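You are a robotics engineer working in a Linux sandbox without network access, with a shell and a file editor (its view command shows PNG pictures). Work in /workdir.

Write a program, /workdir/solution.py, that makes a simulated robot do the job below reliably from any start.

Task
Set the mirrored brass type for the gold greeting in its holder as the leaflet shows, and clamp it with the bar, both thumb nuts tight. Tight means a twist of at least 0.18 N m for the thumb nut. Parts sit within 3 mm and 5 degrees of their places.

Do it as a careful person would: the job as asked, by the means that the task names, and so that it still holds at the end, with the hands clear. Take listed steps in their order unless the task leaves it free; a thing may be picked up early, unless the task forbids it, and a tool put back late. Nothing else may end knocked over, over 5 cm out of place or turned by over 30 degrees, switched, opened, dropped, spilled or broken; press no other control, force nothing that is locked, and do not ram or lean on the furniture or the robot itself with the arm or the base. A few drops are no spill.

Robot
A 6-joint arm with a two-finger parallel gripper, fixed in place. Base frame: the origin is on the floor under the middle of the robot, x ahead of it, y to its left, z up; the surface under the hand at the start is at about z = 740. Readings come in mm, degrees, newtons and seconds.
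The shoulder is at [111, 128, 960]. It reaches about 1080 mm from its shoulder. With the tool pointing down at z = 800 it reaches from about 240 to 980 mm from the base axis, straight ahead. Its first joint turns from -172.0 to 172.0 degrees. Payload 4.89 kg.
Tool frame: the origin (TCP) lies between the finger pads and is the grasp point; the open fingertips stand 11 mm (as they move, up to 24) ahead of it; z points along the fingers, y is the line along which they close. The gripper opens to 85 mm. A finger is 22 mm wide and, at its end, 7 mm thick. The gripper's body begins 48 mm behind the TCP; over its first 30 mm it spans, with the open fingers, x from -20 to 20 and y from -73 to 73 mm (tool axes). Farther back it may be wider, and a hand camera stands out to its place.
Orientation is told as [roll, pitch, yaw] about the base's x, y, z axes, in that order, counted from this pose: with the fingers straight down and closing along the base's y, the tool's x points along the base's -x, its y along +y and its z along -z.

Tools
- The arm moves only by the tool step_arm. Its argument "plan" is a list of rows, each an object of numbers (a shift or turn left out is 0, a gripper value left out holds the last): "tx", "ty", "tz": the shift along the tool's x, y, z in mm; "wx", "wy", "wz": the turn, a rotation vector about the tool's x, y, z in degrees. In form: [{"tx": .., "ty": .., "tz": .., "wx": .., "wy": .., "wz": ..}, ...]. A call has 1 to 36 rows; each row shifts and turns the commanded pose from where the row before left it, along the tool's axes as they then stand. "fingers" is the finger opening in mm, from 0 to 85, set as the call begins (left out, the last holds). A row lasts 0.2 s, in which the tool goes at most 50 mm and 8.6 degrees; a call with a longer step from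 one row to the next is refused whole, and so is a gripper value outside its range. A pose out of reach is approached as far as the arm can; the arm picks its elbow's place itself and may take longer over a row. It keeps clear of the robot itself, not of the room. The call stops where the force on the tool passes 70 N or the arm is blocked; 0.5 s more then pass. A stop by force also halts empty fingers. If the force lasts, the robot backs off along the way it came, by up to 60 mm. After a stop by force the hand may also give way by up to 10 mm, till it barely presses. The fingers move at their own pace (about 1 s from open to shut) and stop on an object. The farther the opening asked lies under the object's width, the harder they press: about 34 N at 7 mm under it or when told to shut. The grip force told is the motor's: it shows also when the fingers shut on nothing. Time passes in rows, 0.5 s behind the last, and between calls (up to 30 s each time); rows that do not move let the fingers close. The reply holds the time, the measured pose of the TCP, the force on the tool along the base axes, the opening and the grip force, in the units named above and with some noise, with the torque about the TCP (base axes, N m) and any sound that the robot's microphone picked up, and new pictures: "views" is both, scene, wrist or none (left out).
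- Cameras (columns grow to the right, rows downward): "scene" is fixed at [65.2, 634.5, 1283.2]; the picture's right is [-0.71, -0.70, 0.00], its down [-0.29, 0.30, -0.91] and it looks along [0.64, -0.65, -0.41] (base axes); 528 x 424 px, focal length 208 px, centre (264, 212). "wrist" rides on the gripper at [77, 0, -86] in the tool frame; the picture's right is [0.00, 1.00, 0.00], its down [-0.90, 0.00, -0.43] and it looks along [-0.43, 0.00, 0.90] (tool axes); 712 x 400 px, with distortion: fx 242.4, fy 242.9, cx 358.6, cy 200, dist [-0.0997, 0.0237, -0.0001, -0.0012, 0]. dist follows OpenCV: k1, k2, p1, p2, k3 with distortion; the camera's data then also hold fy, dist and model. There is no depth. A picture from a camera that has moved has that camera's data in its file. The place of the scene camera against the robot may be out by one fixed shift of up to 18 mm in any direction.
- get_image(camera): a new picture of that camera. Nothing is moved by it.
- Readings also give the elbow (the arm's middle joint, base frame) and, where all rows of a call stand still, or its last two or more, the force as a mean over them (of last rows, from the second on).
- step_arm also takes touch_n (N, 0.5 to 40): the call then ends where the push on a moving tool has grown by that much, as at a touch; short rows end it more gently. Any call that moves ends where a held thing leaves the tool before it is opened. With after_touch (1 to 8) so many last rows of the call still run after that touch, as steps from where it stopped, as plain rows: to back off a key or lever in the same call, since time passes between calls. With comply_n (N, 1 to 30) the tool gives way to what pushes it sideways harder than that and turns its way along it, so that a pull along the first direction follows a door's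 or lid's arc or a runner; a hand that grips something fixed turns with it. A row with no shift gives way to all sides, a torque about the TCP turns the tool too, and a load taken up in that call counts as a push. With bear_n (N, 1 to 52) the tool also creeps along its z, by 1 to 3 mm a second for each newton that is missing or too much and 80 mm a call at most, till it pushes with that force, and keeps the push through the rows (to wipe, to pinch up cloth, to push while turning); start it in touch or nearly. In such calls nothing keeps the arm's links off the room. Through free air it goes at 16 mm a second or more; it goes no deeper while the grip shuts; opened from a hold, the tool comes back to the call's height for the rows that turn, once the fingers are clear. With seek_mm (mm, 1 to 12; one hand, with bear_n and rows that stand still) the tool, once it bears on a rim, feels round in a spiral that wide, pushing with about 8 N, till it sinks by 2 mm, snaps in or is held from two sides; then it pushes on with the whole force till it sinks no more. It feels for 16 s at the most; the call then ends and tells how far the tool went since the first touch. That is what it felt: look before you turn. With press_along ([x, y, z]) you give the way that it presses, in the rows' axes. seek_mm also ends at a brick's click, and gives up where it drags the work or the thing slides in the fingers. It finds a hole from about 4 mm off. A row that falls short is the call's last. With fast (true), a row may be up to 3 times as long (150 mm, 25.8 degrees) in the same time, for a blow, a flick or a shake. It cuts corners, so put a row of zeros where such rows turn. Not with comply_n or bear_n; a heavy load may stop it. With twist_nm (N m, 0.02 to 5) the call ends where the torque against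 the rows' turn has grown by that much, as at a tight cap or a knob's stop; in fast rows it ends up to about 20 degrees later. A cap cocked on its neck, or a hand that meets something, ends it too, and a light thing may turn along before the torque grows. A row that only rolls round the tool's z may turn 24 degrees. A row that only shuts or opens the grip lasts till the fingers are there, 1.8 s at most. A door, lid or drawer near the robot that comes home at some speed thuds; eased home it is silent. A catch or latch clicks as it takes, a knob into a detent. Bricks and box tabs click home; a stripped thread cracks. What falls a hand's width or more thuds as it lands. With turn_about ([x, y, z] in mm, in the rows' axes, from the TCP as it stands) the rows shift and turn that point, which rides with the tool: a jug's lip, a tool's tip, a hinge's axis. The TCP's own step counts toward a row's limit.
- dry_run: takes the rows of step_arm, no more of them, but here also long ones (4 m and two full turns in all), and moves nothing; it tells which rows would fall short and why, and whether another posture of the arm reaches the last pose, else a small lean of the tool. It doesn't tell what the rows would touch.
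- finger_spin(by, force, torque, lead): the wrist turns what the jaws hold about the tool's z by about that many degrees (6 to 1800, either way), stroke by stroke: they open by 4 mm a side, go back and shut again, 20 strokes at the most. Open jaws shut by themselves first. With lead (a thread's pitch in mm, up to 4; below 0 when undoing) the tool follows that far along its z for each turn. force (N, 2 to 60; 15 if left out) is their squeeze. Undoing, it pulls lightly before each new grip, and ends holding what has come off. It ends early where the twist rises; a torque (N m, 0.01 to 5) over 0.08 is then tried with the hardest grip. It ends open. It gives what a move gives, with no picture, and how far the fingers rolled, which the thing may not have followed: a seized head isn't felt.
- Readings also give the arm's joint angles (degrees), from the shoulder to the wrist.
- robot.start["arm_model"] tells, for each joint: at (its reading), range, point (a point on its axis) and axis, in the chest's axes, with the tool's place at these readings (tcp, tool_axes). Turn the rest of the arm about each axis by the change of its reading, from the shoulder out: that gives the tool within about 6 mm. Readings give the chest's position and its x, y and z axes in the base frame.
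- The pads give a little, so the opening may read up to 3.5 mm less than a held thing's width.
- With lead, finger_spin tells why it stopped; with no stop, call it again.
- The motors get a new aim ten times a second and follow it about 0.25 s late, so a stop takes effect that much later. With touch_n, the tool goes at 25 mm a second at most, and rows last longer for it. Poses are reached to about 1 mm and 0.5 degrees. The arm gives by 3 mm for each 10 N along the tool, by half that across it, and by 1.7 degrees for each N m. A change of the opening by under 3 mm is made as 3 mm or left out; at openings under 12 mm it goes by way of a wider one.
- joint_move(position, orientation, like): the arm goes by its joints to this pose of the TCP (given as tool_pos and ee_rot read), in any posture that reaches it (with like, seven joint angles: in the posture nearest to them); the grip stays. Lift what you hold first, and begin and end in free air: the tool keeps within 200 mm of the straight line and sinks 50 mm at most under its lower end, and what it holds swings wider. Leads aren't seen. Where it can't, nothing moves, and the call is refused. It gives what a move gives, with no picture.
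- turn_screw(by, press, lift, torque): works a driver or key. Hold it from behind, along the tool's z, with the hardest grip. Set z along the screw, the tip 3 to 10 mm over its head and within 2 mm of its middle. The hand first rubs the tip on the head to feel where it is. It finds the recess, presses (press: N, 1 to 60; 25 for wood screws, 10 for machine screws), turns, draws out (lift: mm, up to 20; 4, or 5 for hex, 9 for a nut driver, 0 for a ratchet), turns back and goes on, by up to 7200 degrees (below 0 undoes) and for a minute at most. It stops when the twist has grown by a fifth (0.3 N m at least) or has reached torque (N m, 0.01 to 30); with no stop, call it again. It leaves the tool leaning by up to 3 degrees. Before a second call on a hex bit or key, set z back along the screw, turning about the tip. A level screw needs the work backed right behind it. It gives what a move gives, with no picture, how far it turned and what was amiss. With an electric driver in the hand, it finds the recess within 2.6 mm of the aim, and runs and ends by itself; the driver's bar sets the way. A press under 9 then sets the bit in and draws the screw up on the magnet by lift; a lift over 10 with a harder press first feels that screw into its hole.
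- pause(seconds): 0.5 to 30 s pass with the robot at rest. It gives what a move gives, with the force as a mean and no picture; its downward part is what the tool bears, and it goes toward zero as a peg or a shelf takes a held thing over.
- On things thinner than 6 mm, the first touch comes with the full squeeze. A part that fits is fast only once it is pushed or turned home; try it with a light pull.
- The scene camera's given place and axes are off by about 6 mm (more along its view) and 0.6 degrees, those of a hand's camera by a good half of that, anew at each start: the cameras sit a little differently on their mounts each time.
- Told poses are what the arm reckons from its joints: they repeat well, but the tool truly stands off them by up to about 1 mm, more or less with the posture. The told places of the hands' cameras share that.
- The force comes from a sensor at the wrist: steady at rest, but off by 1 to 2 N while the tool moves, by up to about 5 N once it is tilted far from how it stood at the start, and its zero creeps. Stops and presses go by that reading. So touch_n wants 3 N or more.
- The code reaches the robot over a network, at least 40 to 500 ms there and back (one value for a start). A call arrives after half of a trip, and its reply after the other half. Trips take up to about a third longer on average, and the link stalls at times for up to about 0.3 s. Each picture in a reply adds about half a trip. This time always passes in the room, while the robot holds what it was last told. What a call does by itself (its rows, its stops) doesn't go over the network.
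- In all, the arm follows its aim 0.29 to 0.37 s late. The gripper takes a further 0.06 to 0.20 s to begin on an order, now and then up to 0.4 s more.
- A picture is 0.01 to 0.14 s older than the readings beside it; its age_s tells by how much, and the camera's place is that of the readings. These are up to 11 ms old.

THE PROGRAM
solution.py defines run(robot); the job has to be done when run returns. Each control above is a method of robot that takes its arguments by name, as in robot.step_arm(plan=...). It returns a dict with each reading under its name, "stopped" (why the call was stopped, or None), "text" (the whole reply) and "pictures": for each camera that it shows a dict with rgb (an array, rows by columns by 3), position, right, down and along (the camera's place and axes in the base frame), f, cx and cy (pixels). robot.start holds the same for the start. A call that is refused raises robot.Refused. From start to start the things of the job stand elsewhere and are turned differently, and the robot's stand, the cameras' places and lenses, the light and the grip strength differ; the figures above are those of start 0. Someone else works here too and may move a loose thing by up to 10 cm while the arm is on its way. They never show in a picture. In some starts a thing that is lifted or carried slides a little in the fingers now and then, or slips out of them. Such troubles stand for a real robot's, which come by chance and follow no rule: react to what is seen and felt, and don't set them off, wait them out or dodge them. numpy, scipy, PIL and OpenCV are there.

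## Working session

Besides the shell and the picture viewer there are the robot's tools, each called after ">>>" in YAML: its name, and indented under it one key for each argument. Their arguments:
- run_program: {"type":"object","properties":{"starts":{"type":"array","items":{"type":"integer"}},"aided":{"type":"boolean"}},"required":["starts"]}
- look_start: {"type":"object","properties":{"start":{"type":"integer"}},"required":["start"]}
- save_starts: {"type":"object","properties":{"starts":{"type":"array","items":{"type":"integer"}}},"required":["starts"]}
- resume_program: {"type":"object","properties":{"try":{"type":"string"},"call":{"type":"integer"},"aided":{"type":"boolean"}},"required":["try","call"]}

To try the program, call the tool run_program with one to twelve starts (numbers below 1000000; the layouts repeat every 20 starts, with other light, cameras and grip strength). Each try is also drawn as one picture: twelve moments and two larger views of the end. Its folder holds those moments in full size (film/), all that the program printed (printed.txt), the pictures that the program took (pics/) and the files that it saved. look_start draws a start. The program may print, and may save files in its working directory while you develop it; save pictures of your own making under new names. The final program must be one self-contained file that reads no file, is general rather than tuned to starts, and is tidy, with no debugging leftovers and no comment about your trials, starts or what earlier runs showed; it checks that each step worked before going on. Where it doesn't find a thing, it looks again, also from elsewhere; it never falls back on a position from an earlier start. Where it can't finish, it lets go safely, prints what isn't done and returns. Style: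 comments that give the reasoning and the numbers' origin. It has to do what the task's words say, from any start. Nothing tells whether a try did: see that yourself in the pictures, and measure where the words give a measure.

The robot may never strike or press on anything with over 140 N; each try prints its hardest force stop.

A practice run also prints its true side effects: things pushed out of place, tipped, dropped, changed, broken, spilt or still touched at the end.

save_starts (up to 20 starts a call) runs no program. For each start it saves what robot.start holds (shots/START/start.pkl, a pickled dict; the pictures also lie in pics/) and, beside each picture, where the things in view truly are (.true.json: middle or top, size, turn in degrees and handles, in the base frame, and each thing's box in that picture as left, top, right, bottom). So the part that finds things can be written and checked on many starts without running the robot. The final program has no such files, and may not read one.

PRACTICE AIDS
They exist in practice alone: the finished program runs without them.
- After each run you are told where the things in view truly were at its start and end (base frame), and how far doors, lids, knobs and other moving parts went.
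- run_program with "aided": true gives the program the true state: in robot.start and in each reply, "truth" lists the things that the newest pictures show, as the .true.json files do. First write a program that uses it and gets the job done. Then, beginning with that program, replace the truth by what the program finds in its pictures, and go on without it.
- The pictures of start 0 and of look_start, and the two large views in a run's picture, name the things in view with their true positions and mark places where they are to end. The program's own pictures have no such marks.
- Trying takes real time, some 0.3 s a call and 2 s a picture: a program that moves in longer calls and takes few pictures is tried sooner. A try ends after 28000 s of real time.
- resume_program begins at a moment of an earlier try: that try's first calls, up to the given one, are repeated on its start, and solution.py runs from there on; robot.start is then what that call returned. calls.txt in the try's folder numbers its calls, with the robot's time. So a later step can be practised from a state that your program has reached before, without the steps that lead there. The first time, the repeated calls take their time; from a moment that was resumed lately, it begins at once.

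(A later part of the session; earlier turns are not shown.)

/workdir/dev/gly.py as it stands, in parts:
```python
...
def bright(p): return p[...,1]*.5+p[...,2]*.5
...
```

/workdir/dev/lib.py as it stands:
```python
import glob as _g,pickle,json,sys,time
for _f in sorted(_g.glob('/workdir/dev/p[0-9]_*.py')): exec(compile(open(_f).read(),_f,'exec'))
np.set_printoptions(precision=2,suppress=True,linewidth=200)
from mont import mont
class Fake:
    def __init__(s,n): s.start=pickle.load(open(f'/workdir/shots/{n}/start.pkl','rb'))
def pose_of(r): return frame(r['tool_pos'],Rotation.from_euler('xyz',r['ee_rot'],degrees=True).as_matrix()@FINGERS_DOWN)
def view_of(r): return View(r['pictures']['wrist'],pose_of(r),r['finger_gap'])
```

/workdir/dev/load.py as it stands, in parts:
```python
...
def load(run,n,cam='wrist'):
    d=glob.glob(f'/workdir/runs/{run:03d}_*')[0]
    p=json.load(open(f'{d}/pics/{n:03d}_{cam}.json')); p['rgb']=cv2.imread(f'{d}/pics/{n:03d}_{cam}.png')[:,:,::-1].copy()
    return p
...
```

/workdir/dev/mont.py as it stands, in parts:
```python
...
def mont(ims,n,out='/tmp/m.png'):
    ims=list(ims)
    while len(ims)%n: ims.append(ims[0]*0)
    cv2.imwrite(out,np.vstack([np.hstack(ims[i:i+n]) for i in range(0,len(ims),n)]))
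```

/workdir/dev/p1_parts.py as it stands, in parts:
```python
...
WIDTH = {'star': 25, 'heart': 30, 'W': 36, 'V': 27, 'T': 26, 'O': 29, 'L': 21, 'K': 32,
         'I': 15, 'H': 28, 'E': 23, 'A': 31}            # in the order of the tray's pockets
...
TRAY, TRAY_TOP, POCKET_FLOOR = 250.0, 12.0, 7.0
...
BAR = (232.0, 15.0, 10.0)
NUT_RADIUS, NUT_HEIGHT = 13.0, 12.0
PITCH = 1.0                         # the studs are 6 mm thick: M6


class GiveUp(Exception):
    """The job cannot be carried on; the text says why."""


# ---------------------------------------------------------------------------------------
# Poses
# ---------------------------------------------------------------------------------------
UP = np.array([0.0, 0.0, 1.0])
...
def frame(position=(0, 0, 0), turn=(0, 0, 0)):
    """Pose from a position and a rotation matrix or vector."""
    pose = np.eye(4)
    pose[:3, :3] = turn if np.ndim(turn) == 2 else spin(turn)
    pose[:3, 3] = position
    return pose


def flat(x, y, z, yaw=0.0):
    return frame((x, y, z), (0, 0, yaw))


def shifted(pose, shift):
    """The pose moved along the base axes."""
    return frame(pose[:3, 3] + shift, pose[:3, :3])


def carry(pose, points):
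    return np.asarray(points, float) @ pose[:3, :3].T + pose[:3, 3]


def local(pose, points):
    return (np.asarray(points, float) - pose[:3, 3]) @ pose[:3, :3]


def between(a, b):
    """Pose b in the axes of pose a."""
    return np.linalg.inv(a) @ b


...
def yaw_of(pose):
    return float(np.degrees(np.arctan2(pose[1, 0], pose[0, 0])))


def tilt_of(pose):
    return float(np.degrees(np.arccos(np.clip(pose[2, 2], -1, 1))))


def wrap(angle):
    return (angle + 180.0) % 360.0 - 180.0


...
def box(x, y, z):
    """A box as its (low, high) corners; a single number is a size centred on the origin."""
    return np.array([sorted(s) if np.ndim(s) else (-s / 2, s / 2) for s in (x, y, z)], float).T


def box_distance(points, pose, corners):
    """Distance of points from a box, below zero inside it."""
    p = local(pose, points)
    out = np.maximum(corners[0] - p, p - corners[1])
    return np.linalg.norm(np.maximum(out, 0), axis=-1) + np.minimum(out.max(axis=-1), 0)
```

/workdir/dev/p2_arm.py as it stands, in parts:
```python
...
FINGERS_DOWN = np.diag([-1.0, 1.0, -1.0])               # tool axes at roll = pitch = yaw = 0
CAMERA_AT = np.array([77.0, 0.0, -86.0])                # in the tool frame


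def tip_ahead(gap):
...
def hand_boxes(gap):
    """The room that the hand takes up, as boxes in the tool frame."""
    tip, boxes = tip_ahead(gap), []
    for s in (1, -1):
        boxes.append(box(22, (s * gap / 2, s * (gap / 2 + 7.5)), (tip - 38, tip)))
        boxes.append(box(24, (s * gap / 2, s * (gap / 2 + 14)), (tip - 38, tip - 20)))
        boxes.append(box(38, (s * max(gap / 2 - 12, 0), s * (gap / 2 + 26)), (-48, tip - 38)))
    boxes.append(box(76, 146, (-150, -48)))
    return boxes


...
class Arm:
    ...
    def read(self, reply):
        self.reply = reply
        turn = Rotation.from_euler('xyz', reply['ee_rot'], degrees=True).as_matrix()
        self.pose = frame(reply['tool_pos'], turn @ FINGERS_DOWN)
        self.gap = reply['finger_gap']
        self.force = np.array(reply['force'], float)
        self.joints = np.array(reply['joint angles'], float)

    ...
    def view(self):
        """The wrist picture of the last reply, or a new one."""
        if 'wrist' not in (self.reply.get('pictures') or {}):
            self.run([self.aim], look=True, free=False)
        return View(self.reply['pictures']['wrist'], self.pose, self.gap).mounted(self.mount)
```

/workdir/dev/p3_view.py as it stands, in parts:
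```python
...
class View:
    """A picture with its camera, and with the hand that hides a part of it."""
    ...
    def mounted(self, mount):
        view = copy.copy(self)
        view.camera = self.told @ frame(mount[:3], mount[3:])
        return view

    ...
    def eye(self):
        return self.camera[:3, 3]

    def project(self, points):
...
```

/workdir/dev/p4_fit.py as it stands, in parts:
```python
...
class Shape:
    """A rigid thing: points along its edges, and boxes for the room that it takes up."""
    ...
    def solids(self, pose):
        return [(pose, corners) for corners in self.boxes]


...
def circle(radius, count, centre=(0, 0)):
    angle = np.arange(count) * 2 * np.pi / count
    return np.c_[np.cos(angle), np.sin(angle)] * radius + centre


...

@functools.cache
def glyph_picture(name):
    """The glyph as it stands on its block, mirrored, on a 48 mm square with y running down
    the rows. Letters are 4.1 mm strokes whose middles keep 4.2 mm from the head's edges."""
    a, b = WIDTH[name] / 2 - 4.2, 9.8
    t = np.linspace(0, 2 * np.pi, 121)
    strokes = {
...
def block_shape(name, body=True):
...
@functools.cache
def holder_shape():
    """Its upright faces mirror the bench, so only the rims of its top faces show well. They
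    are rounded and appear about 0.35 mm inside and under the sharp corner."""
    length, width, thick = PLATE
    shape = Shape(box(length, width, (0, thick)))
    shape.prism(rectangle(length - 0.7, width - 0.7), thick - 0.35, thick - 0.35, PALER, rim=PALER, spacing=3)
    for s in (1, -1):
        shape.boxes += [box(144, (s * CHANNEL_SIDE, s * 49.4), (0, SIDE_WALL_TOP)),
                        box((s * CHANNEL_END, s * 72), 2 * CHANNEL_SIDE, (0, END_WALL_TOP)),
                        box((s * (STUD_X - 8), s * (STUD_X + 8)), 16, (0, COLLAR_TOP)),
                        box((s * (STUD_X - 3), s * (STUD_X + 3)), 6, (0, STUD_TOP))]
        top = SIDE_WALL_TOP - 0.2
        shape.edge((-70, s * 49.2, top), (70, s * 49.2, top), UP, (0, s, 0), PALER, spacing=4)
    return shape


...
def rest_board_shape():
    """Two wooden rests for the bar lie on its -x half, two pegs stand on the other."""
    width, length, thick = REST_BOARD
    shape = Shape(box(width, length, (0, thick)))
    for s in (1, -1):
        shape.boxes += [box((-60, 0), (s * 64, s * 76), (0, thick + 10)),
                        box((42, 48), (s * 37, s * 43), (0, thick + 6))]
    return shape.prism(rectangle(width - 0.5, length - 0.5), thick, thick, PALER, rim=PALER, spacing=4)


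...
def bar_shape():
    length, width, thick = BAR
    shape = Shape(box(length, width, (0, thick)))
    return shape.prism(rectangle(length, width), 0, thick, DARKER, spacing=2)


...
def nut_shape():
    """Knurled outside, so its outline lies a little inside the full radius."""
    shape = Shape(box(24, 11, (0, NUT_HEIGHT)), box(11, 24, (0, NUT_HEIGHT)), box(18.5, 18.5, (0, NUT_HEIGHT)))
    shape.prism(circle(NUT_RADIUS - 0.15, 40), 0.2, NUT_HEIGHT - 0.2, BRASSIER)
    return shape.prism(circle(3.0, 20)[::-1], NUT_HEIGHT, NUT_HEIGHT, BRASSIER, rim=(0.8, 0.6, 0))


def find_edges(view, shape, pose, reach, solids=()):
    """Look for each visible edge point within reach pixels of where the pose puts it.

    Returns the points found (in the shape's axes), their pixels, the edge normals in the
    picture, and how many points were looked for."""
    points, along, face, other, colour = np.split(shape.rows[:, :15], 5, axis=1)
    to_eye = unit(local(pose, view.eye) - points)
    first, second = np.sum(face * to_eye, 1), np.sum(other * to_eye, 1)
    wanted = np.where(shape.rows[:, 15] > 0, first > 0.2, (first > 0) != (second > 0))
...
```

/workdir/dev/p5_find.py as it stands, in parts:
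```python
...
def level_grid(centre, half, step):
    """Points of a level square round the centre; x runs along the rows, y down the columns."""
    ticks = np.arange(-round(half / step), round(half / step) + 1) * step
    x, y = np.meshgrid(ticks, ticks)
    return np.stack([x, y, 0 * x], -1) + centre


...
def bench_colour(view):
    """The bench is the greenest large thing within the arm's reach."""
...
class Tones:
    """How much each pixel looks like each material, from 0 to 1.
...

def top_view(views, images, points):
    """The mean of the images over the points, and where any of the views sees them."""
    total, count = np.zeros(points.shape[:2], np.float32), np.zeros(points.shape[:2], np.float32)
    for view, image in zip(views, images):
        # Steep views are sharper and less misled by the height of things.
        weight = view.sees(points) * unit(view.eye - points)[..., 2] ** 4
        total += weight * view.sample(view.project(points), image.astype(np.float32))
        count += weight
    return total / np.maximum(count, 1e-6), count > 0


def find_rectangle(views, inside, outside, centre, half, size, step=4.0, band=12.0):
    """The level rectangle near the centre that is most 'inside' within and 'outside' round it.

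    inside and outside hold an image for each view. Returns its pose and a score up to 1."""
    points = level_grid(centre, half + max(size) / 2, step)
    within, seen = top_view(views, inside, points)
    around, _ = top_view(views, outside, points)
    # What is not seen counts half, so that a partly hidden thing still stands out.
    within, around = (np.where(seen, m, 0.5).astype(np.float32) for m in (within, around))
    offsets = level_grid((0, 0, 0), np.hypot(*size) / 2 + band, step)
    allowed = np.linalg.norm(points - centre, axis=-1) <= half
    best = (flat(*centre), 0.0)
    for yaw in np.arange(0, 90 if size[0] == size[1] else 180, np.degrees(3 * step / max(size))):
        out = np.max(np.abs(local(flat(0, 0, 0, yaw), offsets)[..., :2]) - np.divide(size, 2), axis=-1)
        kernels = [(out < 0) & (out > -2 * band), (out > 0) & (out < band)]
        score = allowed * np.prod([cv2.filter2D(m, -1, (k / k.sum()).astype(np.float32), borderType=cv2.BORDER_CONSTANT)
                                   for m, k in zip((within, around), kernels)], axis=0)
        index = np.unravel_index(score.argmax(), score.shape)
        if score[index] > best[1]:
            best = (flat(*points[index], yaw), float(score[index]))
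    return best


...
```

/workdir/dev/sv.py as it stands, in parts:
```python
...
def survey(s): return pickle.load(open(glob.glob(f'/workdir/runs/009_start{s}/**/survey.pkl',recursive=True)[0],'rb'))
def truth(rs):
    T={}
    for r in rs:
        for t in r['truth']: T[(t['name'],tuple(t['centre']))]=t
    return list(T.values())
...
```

```bash
cd /workdir; ls runs/009_start20 runs/009_start20/* | head -40; cat dev/mont.py; cat dev/load.py; python3 -c "
import json
print(json.dumps(json.load(open('shots/7/pics/000_scene.true.json')))[:3000])"
```

```text
runs/009_start20/calls.txt
runs/009_start20/film.png
runs/009_start20/printed.txt
runs/009_start20/solution.py
runs/009_start20/survey.pkl

runs/009_start20:
calls.txt
film
film.png
pics
printed.txt
solution.py
survey.pkl

runs/009_start20/film:
00_0s.png
01_0s.png
02_0s.png
03_6s.png
04_6s.png
05_6s.png
06_6s.png
07_6s.png
08_6s.png
09_9s.png
10_9s.png
11_9s.png

runs/009_start20/pics:
000_scene.json
000_scene.png
000_wrist.json
000_wrist.png
001_wrist.json
001_wrist.png
002_wrist.json
002_wrist.png
004_wrist.json
004_wrist.png
import cv2,numpy as np,glob,sys
def mont(ims,n,out='/tmp/m.png'):
    ims=list(ims)
    while len(ims)%n: ims.append(ims[0]*0)
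    cv2.imwrite(out,np.vstack([np.hstack(ims[i:i+n]) for i in range(0,len(ims),n)]))
from base import *
import glob,os
from mont import mont
def load(run,n,cam='wrist'):
    d=glob.glob(f'/workdir/runs/{run:03d}_*')[0]
    p=json.load(open(f'{d}/pics/{n:03d}_{cam}.json')); p['rgb']=cv2.imread(f'{d}/pics/{n:03d}_{cam}.png')[:,:,::-1].copy()
    return p
def rect(c,x,y,yaw,z,hw,hh,s):
    u,v=np.meshgrid((np.arange(int(2*hw*s))+.5)/s-hw,hh-(np.arange(int(2*hh*s))+.5)/s)
    a=np.radians(yaw); P=np.stack([x+u*np.cos(a)-v*np.sin(a),y+u*np.sin(a)+v*np.cos(a),0*u+z],-1)
    m=c.proj(P).astype(np.float32)
    return cv2.remap(c.rgb,m[...,0],m[...,1],cv2.INTER_CUBIC)
def grid(im,hw,hh,s,step=10):
    im=im.copy()
    for u in np.arange(-(hw//step)*step,hw,step):
        for v in np.arange(-(hh//step)*step,hh,step):
            cv2.circle(im,(int((u+hw)*s),int((hh-v)*s)),2 if (u%50 or v%50) else 4,(255,0,0),-1)
    return im
{"time_s": 0.0, "things": [{"name": "type holder", "centre": [613.0, -282.0, 760.0], "size": [250.0, 104.0, 40.0], "yaw": 23.0, "tilt": 0, "foot_top_z": [740.0, 780.0], "box": [273, 188, 308, 250]}, {"name": "brass star block", "centre": [485.0, -115.0, 763.0], "size": [25.0, 40.0, 32.0], "yaw": -92.0, "tilt": 0, "foot_top_z": [747.0, 779.0], "box": [223, 214, 237, 229]}, {"name": "letter w block", "centre": [489.0, 5.0, 763.0], "size": [36.0, 40.0, 32.0], "yaw": -92.0, "tilt": 0, "foot_top_z": [747.0, 779.0], "box": [195, 199, 210, 214]}, {"name": "letter i block", "centre": [649.0, -121.0, 763.0], "size": [15.0, 40.0, 32.0], "yaw": -92.0, "tilt": 0, "foot_top_z": [747.0, 779.0], "box": [252, 185, 262, 197]}, {"name": "letter t block", "centre": [567.0, -118.0, 763.0], "size": [26.0, 40.0, 32.0], "yaw": -92.0, "tilt": 0, "foot_top_z": [747.0, 779.0], "box":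 [238, 198, 250, 212]}, {"name": "letter h block", "centre": [651.0, -61.0, 763.0], "size": [28.0, 40.0, 32.0], "yaw": -92.0, "tilt": 0, "foot_top_z": [747.0, 779.0], "box": [238, 178, 250, 192]}, {"name": "letter l block", "centre": [735.0, -14.0, 750.0], "size": [21.0, 40.0, 32.0], "yaw": -4.0, "tilt": 90, "foot_top_z": [740.0, 761.0], "box": [239, 165, 251, 176]}, {"name": "letter o block", "centre": [569.0, -58.0, 763.0], "size": [29.0, 40.0, 32.0], "yaw": -92.0, "tilt": 0, "foot_top_z": [747.0, 779.0], "box": [224, 192, 237, 206]}, {"name": "letter v block", "centre": [491.0, 65.0, 763.0], "size": [27.0, 40.0, 32.0], "yaw": -92.0, "tilt": 0, "foot_top_z": [747.0, 779.0], "box": [183, 193, 196, 207]}, {"name": "letter e block", "centre": [653.0, -1.0, 763.0], "size": [23.0, 40.0, 32.0], "yaw": -92.0, "tilt": 0, "foot_top_z": [747.0, 779.0], "box": [225, 173, 236, 185]}, {"name": "brass heart block", "centre": [487.0, -55.0, 763.0], "size": [30.0, 40.0, 32.0], "yaw": -92.0, "tilt": 0, "foot_top_z": [747.0, 779.0], "box": [209, 206, 223, 221]}, {"name": "clamp bar", "centre": [626.0, -519.0, 764.0], "size": [232.0, 15.0, 10.0], "yaw": -6.0, "tilt": 0, "foot_top_z": [759.0, 769.0], "box": [345, 215, 380, 270]}, {"name": "thumb nut", "centre": [614.0, -605.0, 755.0], "size": [26.0, 26.0, 12.0], "yaw": -45.0, "tilt": 0, "foot_top_z": [749.0, 761.0], "box": [385, 252, 396, 262]}, {"name": "thumb nut", "centre": [556.0, -575.0, 755.0], "size": [26.0, 26.0, 12.0], "yaw": -64.0, "tilt": 0, "foot_top_z": [749.0, 761.0], "box": [370, 263, 380, 273]}, {"name": "type board", "centre": [570.0, -28.0, 746.0], "size": [250.0, 250.0, 12.0], "yaw": -92.0, "tilt": 0, "foot_top_z": [740.0, 752.0], "box": [174, 167, 271, 238]}, {"name": "letter k block", "centre": [573.0, 62.0, 763.0], "size":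 [32.0, 40.0, 32.0], "yaw": -92.0, "tilt": 0, "foot_top_z": [747.0, 779.0], "box": [198, 180, 212, 193]}]}
```

```bash
cd /workdir/dev; cat > v1.py <<'E'
from sv import *
ims=[]
for s in (21,28):
    for r in survey(s): ims.append(r['pictures']['wrist']['rgb'][:,:,::-1])
ims=[ims[i] for i in (0,3,1,4,2,5)]
mont(ims,2)
E
python3 v1.py
```

```text
(no output)
```

View /tmp/m.png

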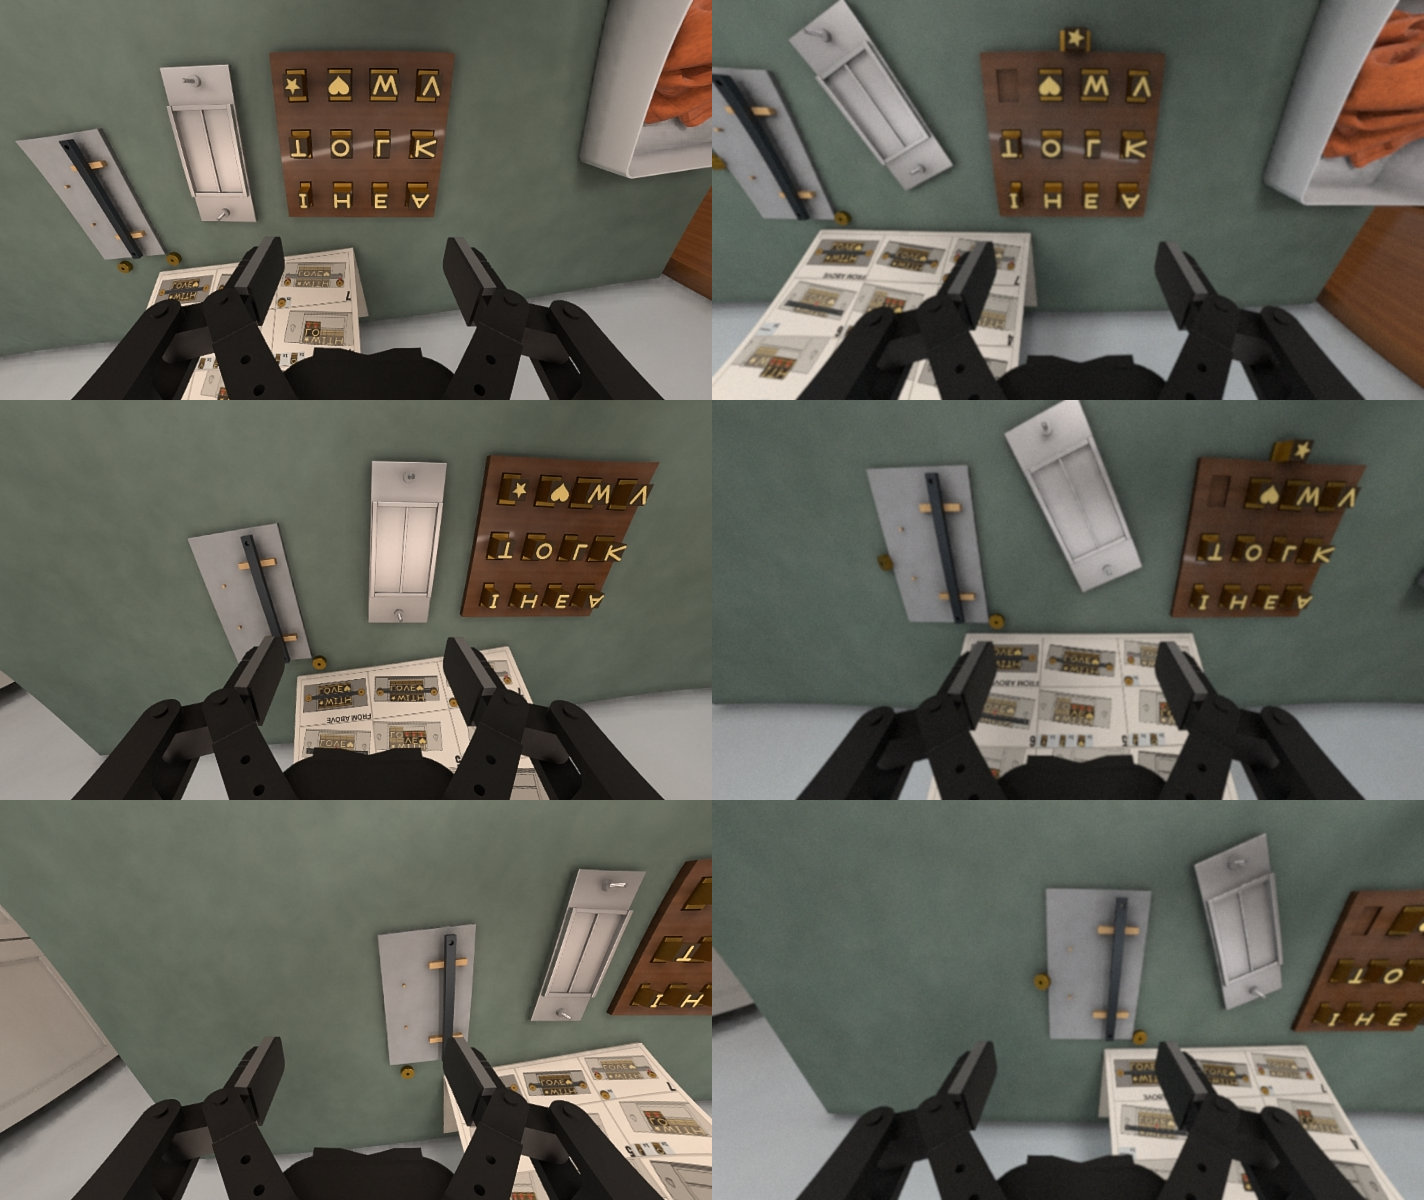

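```bash
cd /workdir; ls runs/005_start7/film runs/005_start7/pics | head -100 | tr '\n' ' '; python3 -c "
import cv2
print(cv2.imread('runs/005_start7/film/05_'+__import__('glob').glob('runs/005_start7/film/05_*')[0].split('05_')[-1]).shape, cv2.imread('runs/005_start7/film.png').shape)"
```

```text
runs/005_start7/film: 00_0s.png 01_6s.png 02_18s.png 03_23s.png 04_35s.png 05_41s.png 06_55s.png 07_60s.png 08_72s.png 09_78s.png 10_90s.png 11_90s.png  runs/005_start7/pics: 000_scene.json 000_scene.png 000_wrist.json 000_wrist.png 003_wrist.json 003_wrist.png 007_wrist.json 007_wrist.png 011_wrist.json 011_wrist.png 015_wrist.json 015_wrist.png 018_wrist.json 018_wrist.png 022_wrist.json 022_wrist.png 026_wrist.json 026_wrist.png 030_wrist.json 030_wrist.png 035_wrist.json 035_wrist.png 039_wrist.json 039_wrist.png 043_wrist.json 043_wrist.png 047_wrist.json 047_wrist.png 051_wrist.json 051_wrist.png 054_wrist.json 054_wrist.png 058_wrist.json 058_wrist.png 062_wrist.json 062_wrist.png (400, 640, 3) (1000, 1280, 3)
```

View /workdir/runs/005_start7/film.png

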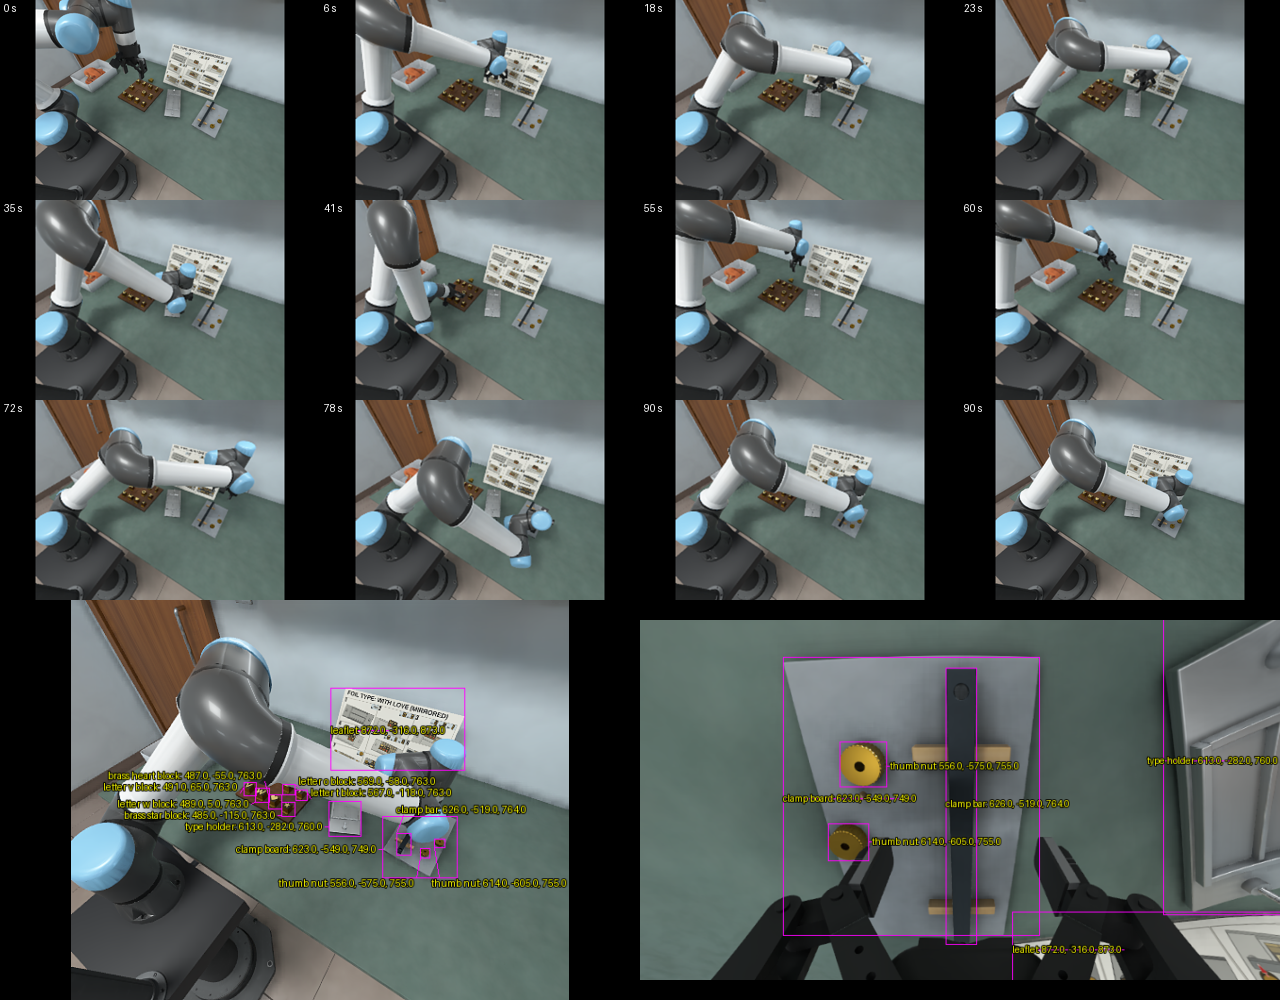

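```bash
cd /workdir/dev; df -h /workdir | tail -1; cat > dbgdraw.py <<'E'
from lib import *
def draw(view,items,scale=2,crop=None,boxes=(),solids=(),reach=2):
    """items: (shape,pose); red = model points, green = found edges"""
    im=cv2.resize(view.image.astype(np.uint8)[:,:,::-1],None,fx=scale,fy=scale,interpolation=cv2.INTER_CUBIC)
    def px(p): return tuple(int(v) for v in np.round((p+.5)*scale-.5))
    for shape,pose in items:
        pts,pix,nrm,n=find_edges(view,shape,pose,reach,solids)
        if len(pts):
            for a in pix: cv2.circle(im,px(a),1,(0,255,0),-1)
            for a in view.project(carry(pose,pts)): cv2.circle(im,px(a),0,(0,0,255),-1)
    for pose,b in boxes:
        C=np.array([[b[i,0],b[j,1],b[k,2]] for i in(0,1) for j in(0,1) for k in(0,1)])
        for i in range(8):
            for d in(1,2,4):
                if not i&d:
                    L=carry(pose,np.linspace(C[i],C[i|d],10))
                    if local(view.camera,L)[:,2].min()<10: continue
                    cv2.polylines(im,[np.array([px(p) for p in view.project(L)],np.int32)],False,(255,255,0),1)
    if crop is not None:
        c,hw,hh=crop; c=view.project(np.array(c,float)) if len(c)==3 else np.array(c)
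        im=cv2.getRectSubPix(im,(2*hw*scale,2*hh*scale),tuple(map(float,(c+.5)*scale-.5)))
    return im
E
cat > v2.py <<'E'
from dbgdraw import *
import load as L
print(pickle.load(open('cal7.pkl','rb')))
m=np.array([-1.5,-0.8,-6.6,0,0,0])
ims=[]
for n in (51,54,58,62):
    p=L.load(5,n); v=View(p); ims.append(cv2.resize(p['rgb'][:330,120:600,::-1],None,fx=1.5,fy=1.5,interpolation=cv2.INTER_CUBIC))
mont(ims,2)
E
python3 v2.py
```

```text
/dev/vda        252G  1.6G   80G   2% /
{'x': np.float64(613.0529743040928), 'y': np.float64(-283.00860710166467), 'yaw': np.float64(22.704644962958273), 'L': np.float64(124.74698745054), 'W': np.float64(51.494413840887056), 't': np.float64(12.184079438217358), 'xi': np.float64(65.44770147535385), 'xo': np.float64(71.21484235714819), 'yi': np.float64(43.19012066603684), 'yo': np.float64(49.251536881597524), 'hw': np.float64(21.17223451317219), 'dv': np.float64(1.3307059768911207), 'hd': np.float64(17.031258192185955), 'sx': np.float64(105.18785927444232), 'cr': np.float64(7.957821493624948), 'ch': np.float64(19.9734907476271), 'sr': np.float64(2.886907933188784), 'sh': np.float64(39.78825659217227), 'h0': np.float64(-1.4564847053215564), 'h1': np.float64(-0.8303443580692824), 'h2': np.float64(-6.647857872665115), 'h3': np.float64(-0.22563860467348149), 'h4': np.float64(-0.3160774822979422), 'h5': np.float64(0.008650990134452833), 'h6': 0.0, 'h7': 0.0, 'bx': np.float64(570.5127305159801), 'by': np.float64(-29.35953787387455), 'bz': np.float64(780.0792763063454), 'byaw': np.float64(-92.14459045304525)}
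```

View /tmp/m.png

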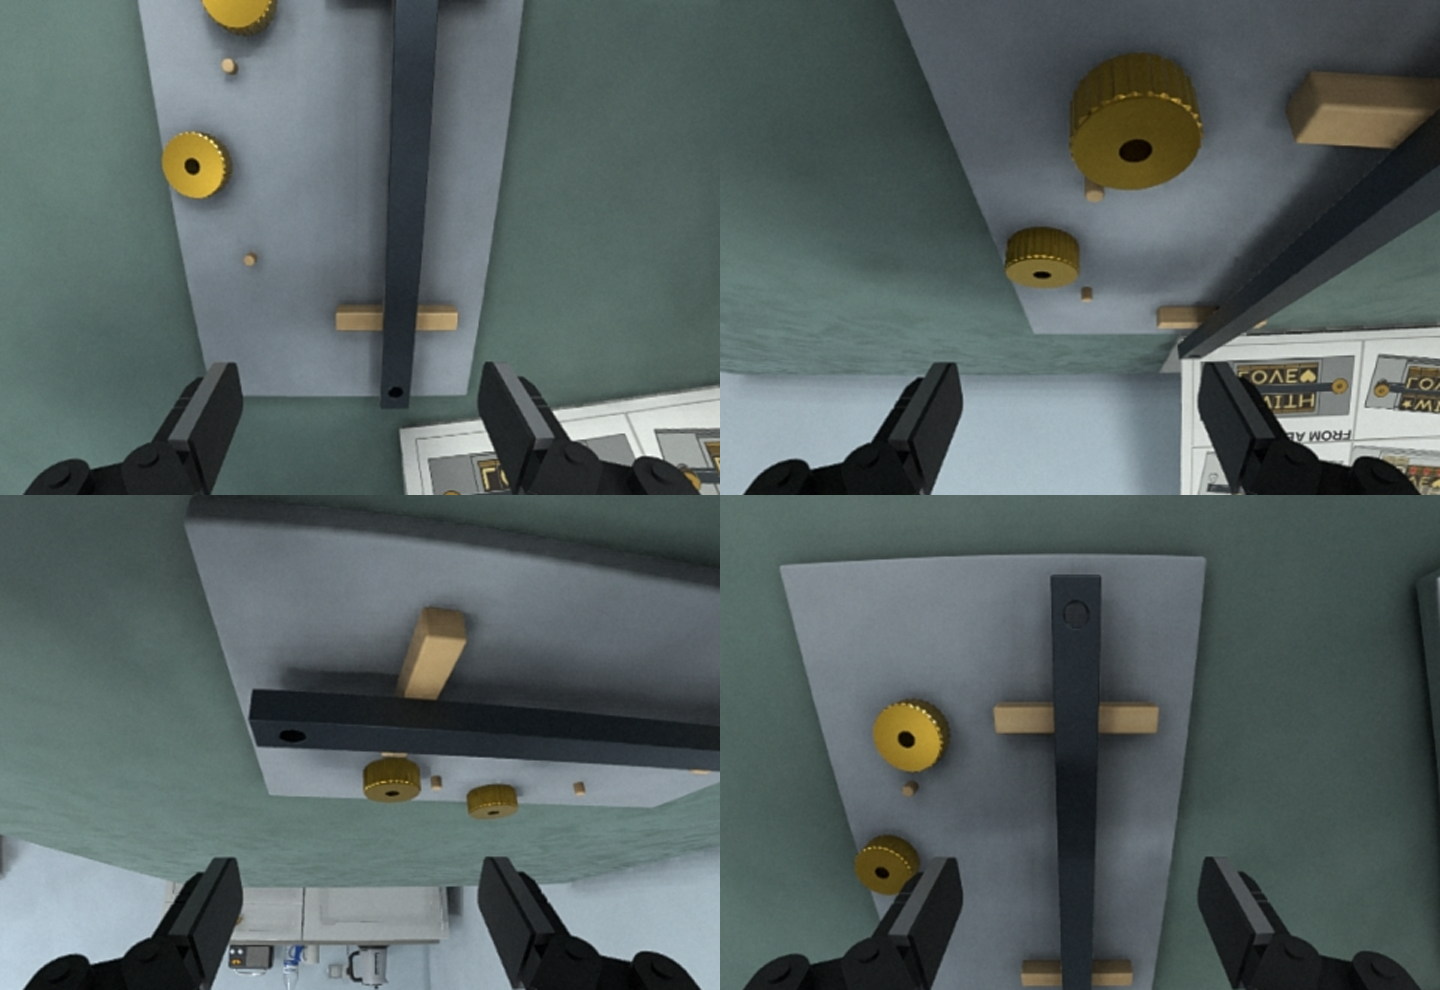

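```bash
cd /workdir/dev; cat > v2.py <<'E'
from dbgdraw import *
import load as L
m=np.array([-1.5,-0.8,-6.6,-.22,-.32,0])
import glob,json
def V(n):
    p=L.load(5,n); v=View(p)
    cam=frame(CAMERA_AT,np.array([[0,1,0],[-.9026,0,-.4305],[-.4305,0,.9026]]).T)
    return View(p,v.told@np.linalg.inv(cam),85).mounted(m)
vs=[V(n) for n in (51,54,58,62)]
board,s=fit(rest_board_shape(),flat(623,-549,740,-96),vs,(8,8,2,0,0,4),(6,4,2.5,1.5)); print(board[:3,3],yaw_of(board),s)
bar,s=fit(bar_shape(),flat(626,-519,759,-6),vs,(8,8,2,0,0,4),(6,4,2.5,1.5)); print(bar[:3,3],yaw_of(bar),s, between(board,bar)[:3,3])
nuts=[]
for p in ((614,-605,749),(556,-575,749)):
    n,s=fit(nut_shape(),flat(*p),vs,(8,8,3,10,10,0),(6,4,2.5,1.5)); print(n[:3,3],tilt_of(n),s); nuts.append(n)
    for v in vs:
        n,s=fit(nut_shape(),flat(*p),[v],(8,8,0,0,0,0),(6,4,2.5,1.5)); print('   ',n[:3,3],tilt_of(n),s)
ims=[draw(v,[(bar_shape(),bar),(rest_board_shape(),board)]+[(nut_shape(),n) for n in nuts],2,((358,200),200,170),rest_board_shape().solids(board)[1:]+v.hand) for v in vs]
mont(ims,2)
E
python3 v2.py
```

```text
[ 622.83 -552.19  741.28] -96.51503651454128 0.4637404580152672
[ 626.06 -522.08  760.65] -6.33816557591053 0.7227332457293035 [-30.28  -0.21  19.37]
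[ 613.69 -608.4   750.85] 0.51253286588105 0.6914498141263941
    [ 613.92 -609.07  749.  ] 0.0 0.9142857142857143
    [ 617.36 -608.92  749.  ] 0.0 0.5857142857142857
    [ 613.8  -615.01  749.  ] 0.0 0.8571428571428571
    [ 615.01 -610.55  749.  ] 0.0 1.0
[ 554.5  -577.16  751.27] 2.3009047184667026 0.5109170305676856
    [ 555.86 -577.53  749.  ] 0.0 0.8095238095238095
    [ 556.52 -576.58  749.  ] 0.0 0.4857142857142857
    [ 553.66 -583.23  749.  ] 0.0 0.6428571428571429
    [ 555.81 -578.8   749.  ] 0.0 0.9142857142857143
```

View /tmp/m.png

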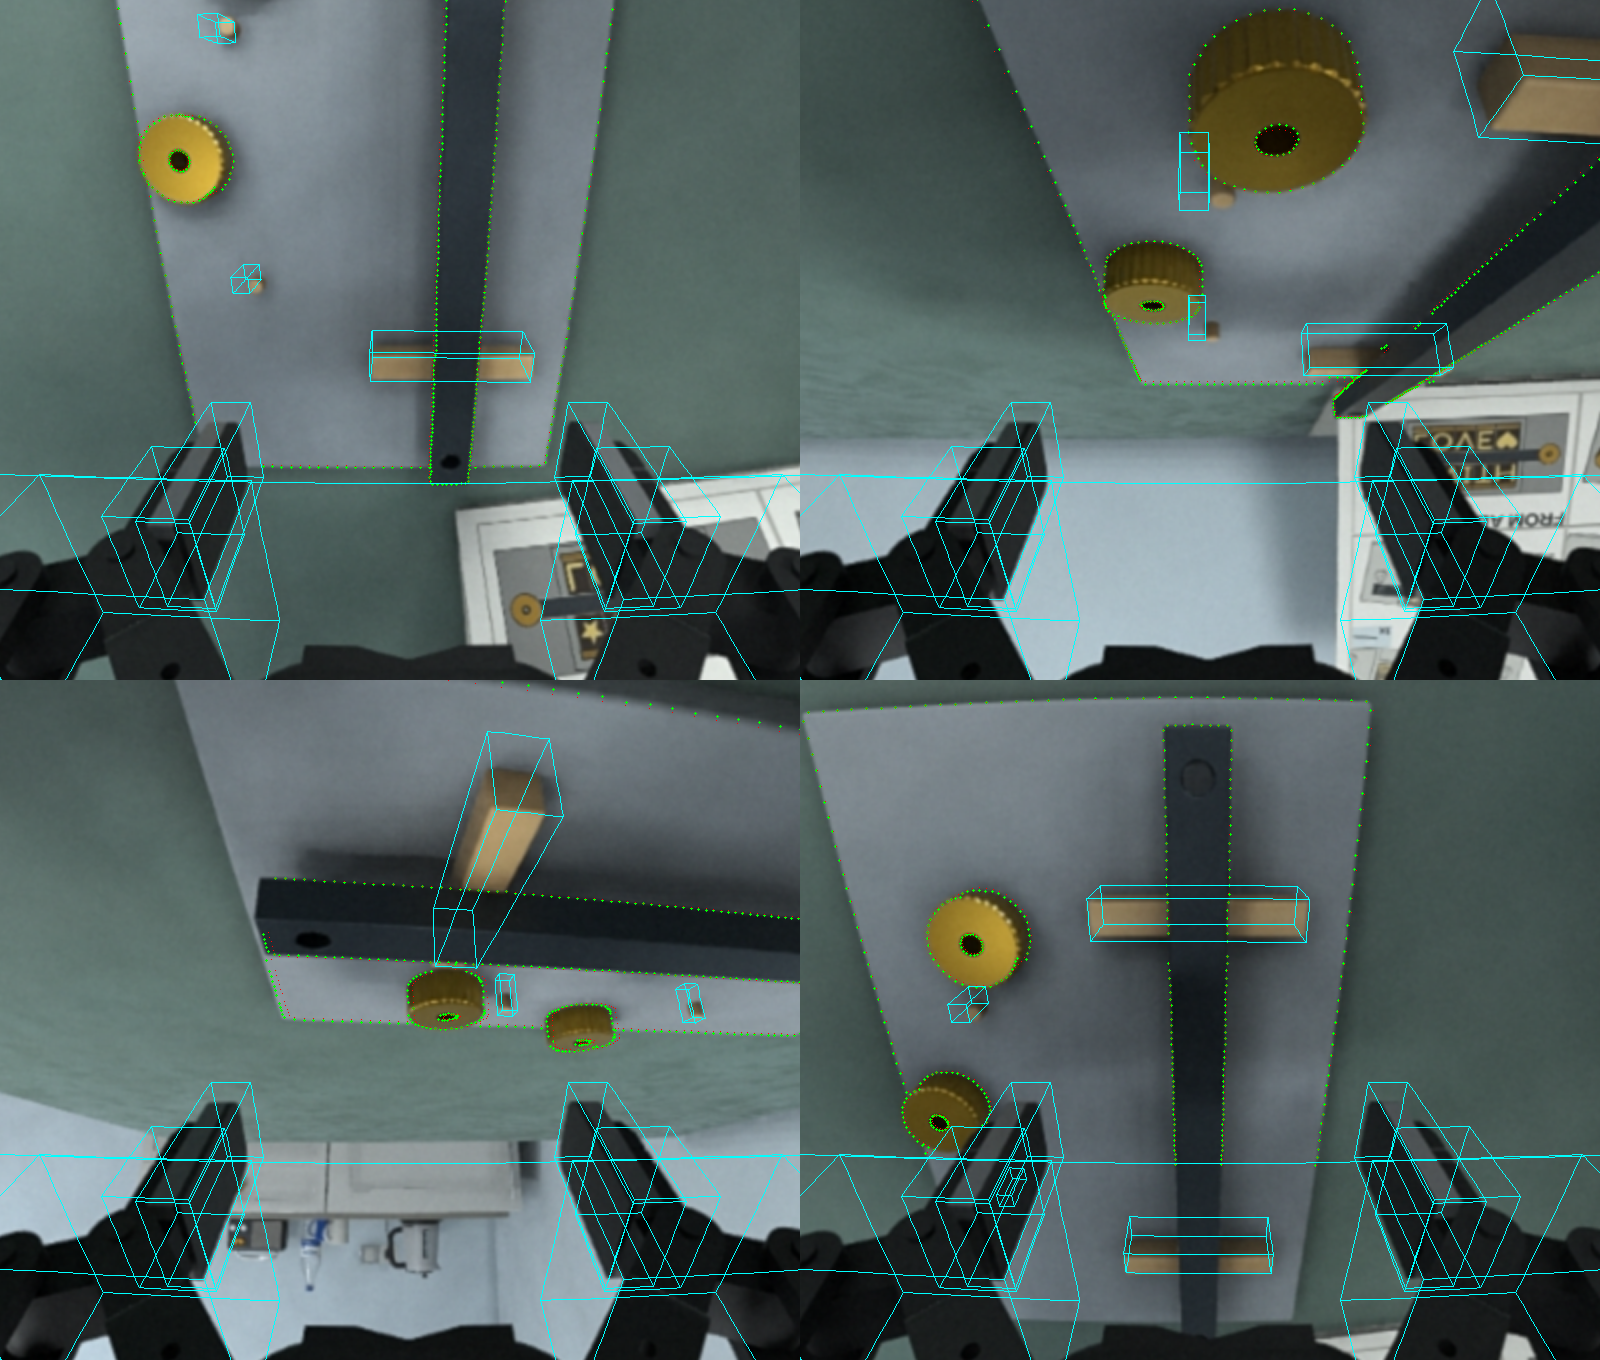

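```bash
cd /workdir/dev; python3 - <<'E'
import re
s=open('p2_arm.py').read()
s=s.replace('''    boxes.append(box(76, 146, (-150, -48)))
    return boxes
''','''    return boxes + [box(40, max(gap + 61, 120), (-78, -48)), box(80, 110, (-200, -78))]


def skin(corners, spacing):
    """Points all over the surface of a box."""
    ticks = [np.linspace(a, b, int(np.ceil((b - a) / spacing)) + 1) for a, b in corners.T]
    points = np.stack(np.meshgrid(*ticks), -1).reshape(-1, 3)
    return points[box_distance(points, np.eye(4), corners) > -1e-6]


@functools.cache
def hand_points(gap):
    """Points on hand and camera, and how far each must keep off things beyond the usual:
    the farther from the fingertips, the less exactly the shape is known."""
    points = np.vstack([skin(b, 3.8 if b[1, 2] > 0 else 14) for b in hand_boxes(gap) + [CAMERA_BOX]])
    return points, np.clip((-points[:, 2] - 15) / 10, 0, 6)
''')
s=s.replace('''CAMERA_AT = np.array([77.0, 0.0, -86.0])                # in the tool frame
''','''CAMERA_AT = np.array([77.0, 0.0, -86.0])                # in the tool frame
CAMERA_BOX = box((40, 105), 90, (-130, -76))
''')
open('p2_arm.py','w').write(s)
s=open('p4_fit.py').read()
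s=s.replace('''box((42, 48), (s * 37, s * 43), (0, thick + 6))''','''box((39, 46), (s * 37, s * 43), (0, thick + 6))''')
s=s.replace('''def find_edges(view''','''SHAPES = {'tray': Shape(box(TRAY, TRAY, (0, TRAY_TOP))), 'holder': holder_shape(),
          'rest board': rest_board_shape(), 'bar': bar_shape(),
          'leaflet': Shape(box(LEAFLET[0] + 20, (0, 170), (-100, LEAFLET[1]))),
          **{name: nut_shape() for name in NUTS}, **{name: block_shape(name) for name in WIDTH}}


def find_edges(view''')
s=s.replace('''@functools.cache
def tray_shape():
    return Shape(box(TRAY, TRAY, (0, TRAY_TOP)))


''','')
for n in ('holder_shape','rest_board_shape','bar_shape','nut_shape'):
    s=s.replace('@functools.cache\ndef '+n,'def '+n)
open('p4_fit.py','w').write(s)
s=open('p1_parts.py').read()
s=s.replace('''NUT_RADIUS, NUT_HEIGHT = 13.0, 12.0
''','''NUTS = ('first nut', 'second nut')
NUT_RADIUS, NUT_HEIGHT = 13.0, 12.0
''').replace('''the studs are 6 mm thick: M6
''','''the studs are 6 mm thick: M6
LEAFLET, LEAFLET_LEAN = (420.0, 320.0), 31.0            # it stands leaning back
''')
s=s.replace('''    """The job cannot be carried on; the text says why."""
''','''    """The job cannot be carried on; the text says why."""


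class Setback(Exception):
    """A step did not work out, but it may at another go."""
''')
open('p1_parts.py','w').write(s)

s=open('p5_find.py').read()
a=s.index('def find_rectangle'); b=s.index('@functools.cache\ndef glyph_templates')
s=s[:a]+'''def find_pattern(views, parts, centre, half, step, yaws):
    """The level pose within half of the centre at which a pattern fits best, and a score up to 1.

    Each part of the pattern is an image for each view, and a test that tells the points
    (in the pattern's axes) at which those images should be bright."""
    size = 260                          # reaches past the corners of the largest pattern
    offsets = level_grid((0, 0, 0), size, step)
    kept = np.any([test(offsets[..., 0], offsets[..., 1]) for _, test in parts], axis=0)
    size = np.linalg.norm(offsets[kept], axis=-1).max()
    offsets, points = level_grid((0, 0, 0), size, step), level_grid(centre, half + size, step)
    # What is not seen counts half, so that a partly hidden thing still stands out.
    maps = [top_view(views, images, points, 0.5) for images, _ in parts]
    allowed = np.linalg.norm(points - centre, axis=-1) <= half
    best = (flat(*centre), 0.0)
    for yaw in yaws:
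        x, y, _ = np.moveaxis(local(flat(0, 0, 0, yaw), offsets), -1, 0)
        score = allowed.astype(np.float32)
        for level, (_, test) in zip(maps, parts):
            kernel = test(x, y).astype(np.float32)
            score *= cv2.filter2D(level, -1, kernel / kernel.sum(), borderType=cv2.BORDER_CONSTANT)
        index = np.unravel_index(score.argmax(), score.shape)
        if score[index] > best[1]:
            best = (flat(*points[index], yaw), float(score[index]))
    return best


def find_rectangle(views, inside, outside, centre, half, size, step=4.0, band=12.0):
    """A rectangle that is bright in the inside images, with a band round it that is bright
    in the outside ones."""
    def out(x, y):
        return np.maximum(np.abs(x) - size[0] / 2, np.abs(y) - size[1] / 2)

    parts = [(inside, lambda x, y: (out(x, y) < 0) & (out(x, y) > -2 * band)),
             (outside, lambda x, y: (out(x, y) > 0) & (out(x, y) < band))]
    yaws = np.arange(0, 90 if size[0] == size[1] else 180, np.degrees(3 * step / max(size)))
    return find_pattern(views, parts, centre, half, step, yaws)


def find_leaflet(views, centre, half):
    """Its foot is a pale stripe with bare bench before it and beyond both ends."""
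    end = LEAFLET[0] / 2
    pale, bare = [1 - v.tones.bench - v.tones.dark for v in views], [v.tones.bench for v in views]
    parts = [([v.tones.white for v in views], lambda x, y: (np.abs(x) < end) & (y > 0) & (y < 12)),
             (pale, lambda x, y: (np.abs(x) < end) & (y > 0) & (y < 100)),
             (bare, lambda x, y: (np.abs(x) < end) & (y < 0) & (y > -18)),
             (bare, lambda x, y: (np.abs(np.abs(x) - end - 20) < 12) & (np.abs(y) < 12))]
    foot, score = find_pattern(views, parts, centre, half, 6.0, np.arange(0, 360, 2.5))
    return foot @ frame(turn=(-LEAFLET_LEAN, 0, 0)), score


'''+s[b:]
s=s.replace('''def top_view(views, images, points):
    """The mean of the images over the points, and where any of the views sees them."""''','''def top_view(views, images, points, unseen):
    """The mean of the images, one for each view, over the points."""''')
s=s.replace('''    return total / np.maximum(count, 1e-6), count > 0
''','''    return np.where(count > 0, total / np.maximum(count, 1e-9), unseen).astype(np.float32)
''')
open('p5_find.py','w').write(s)
E
cat > t2.py <<'E'
from sv import *
from dbgdraw import draw
ims=[]
for s in range(20,32):
    rs=survey(s); T={t['name']:t for t in truth(rs)}; vs=[view_of(r) for r in rs]; bc=bench_colour(vs[1])
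    for v in vs: v.tones=Tones(v,bc)
    c=vs[1].tool[:3,3]*[1,1,0]+[0,0,740]; t0=time.time()
    p,sc=find_leaflet(vs,c,500); o=f'{s} leaf {sc:.2f} {time.time()-t0:.1f}s'
    t=T.get('leaflet')
    if t: o+=f" {local(flat(*t['centre'][:2],740,t['yaw']),p[:3,3]).round()} {wrap(yaw_of(p)-t['yaw']):.1f}"
    t=T['clamp board']; t0=time.time()
    b,sc=find_rectangle(vs,[v.tones.dark for v in vs],[1-v.tones.dark for v in vs],np.r_[t['centre'][:2],765]+[20,20,0],150,BAR[:2],3,9)
    t=T['clamp bar']; o+=f" | bar {sc:.2f} {local(flat(*t['centre'],t['yaw']),b[:3,3]).round()} {wrap(2*(yaw_of(b)-t['yaw']))/2:.1f} {time.time()-t0:.1f}s"
    print(o)
    v=vs[2]; ims.append(np.hstack([draw(v,[],1,boxes=SHAPES['leaflet'].solids(p)+SHAPES['bar'].solids(shifted(b,[0,0,-5])))[:300,150:620],np.dstack([v.tones.dark,v.tones.white,v.tones.brass])[:300,150:620]*255]).astype(np.uint8))
mont(ims[:8],2)
E
python3 t2.py
```

```text
20 leaf 0.79 3.7s [ -3. -88.   0.] 0.0 | bar 0.58 [ 4. -1.  1.] -1.8 0.9s
21 leaf 0.66 3.8s [ -5. -91.   0.] 0.0 | bar 0.55 [2. 4. 1.] -0.8 0.8s
22 leaf 0.80 3.6s [ -1. -94.   0.] -0.5 | bar 0.64 [ 4. -3.  1.] -0.5 0.8s
23 leaf 0.73 3.4s [  6. -91.   0.] 0.0 | bar 0.64 [ 2. -2.  1.] 0.7 0.8s
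24 leaf 0.72 3.9s [  1. -96.   0.] 0.0 | bar 0.67 [-1. -5.  1.] -0.3 0.9s
25 leaf 0.66 4.0s [  9. -89.   0.] 1.5 | bar 0.58 [-1. -4.  1.] -0.5 0.9s
26 leaf 0.72 4.0s [  6. -97.   0.] 2.0 | bar 0.65 [-0. -1.  1.] 0.7 0.9s
27 leaf 0.61 3.9s [   4. -102.    0.] 1.5 | bar 0.61 [-8. -2.  1.] -0.6 0.8s
28 leaf 0.94 3.9s [ -2. -94.   0.] 0.0 | bar 0.62 [4. 1. 1.] -1.1 0.9s
29 leaf 0.74 3.8s [  1. -91.   0.] 0.0 | bar 0.58 [-1.  0.  1.] -0.9 0.8s
30 leaf 0.90 3.4s [  4. -96.   0.] 1.0 | bar 0.63 [-2. -5.  1.] 0.9 0.7s
31 leaf 0.71 3.6s [ -4. -87.   0.] 0.0 | bar 0.49 [ 4. -0.  1.] 1.4 0.8s
```

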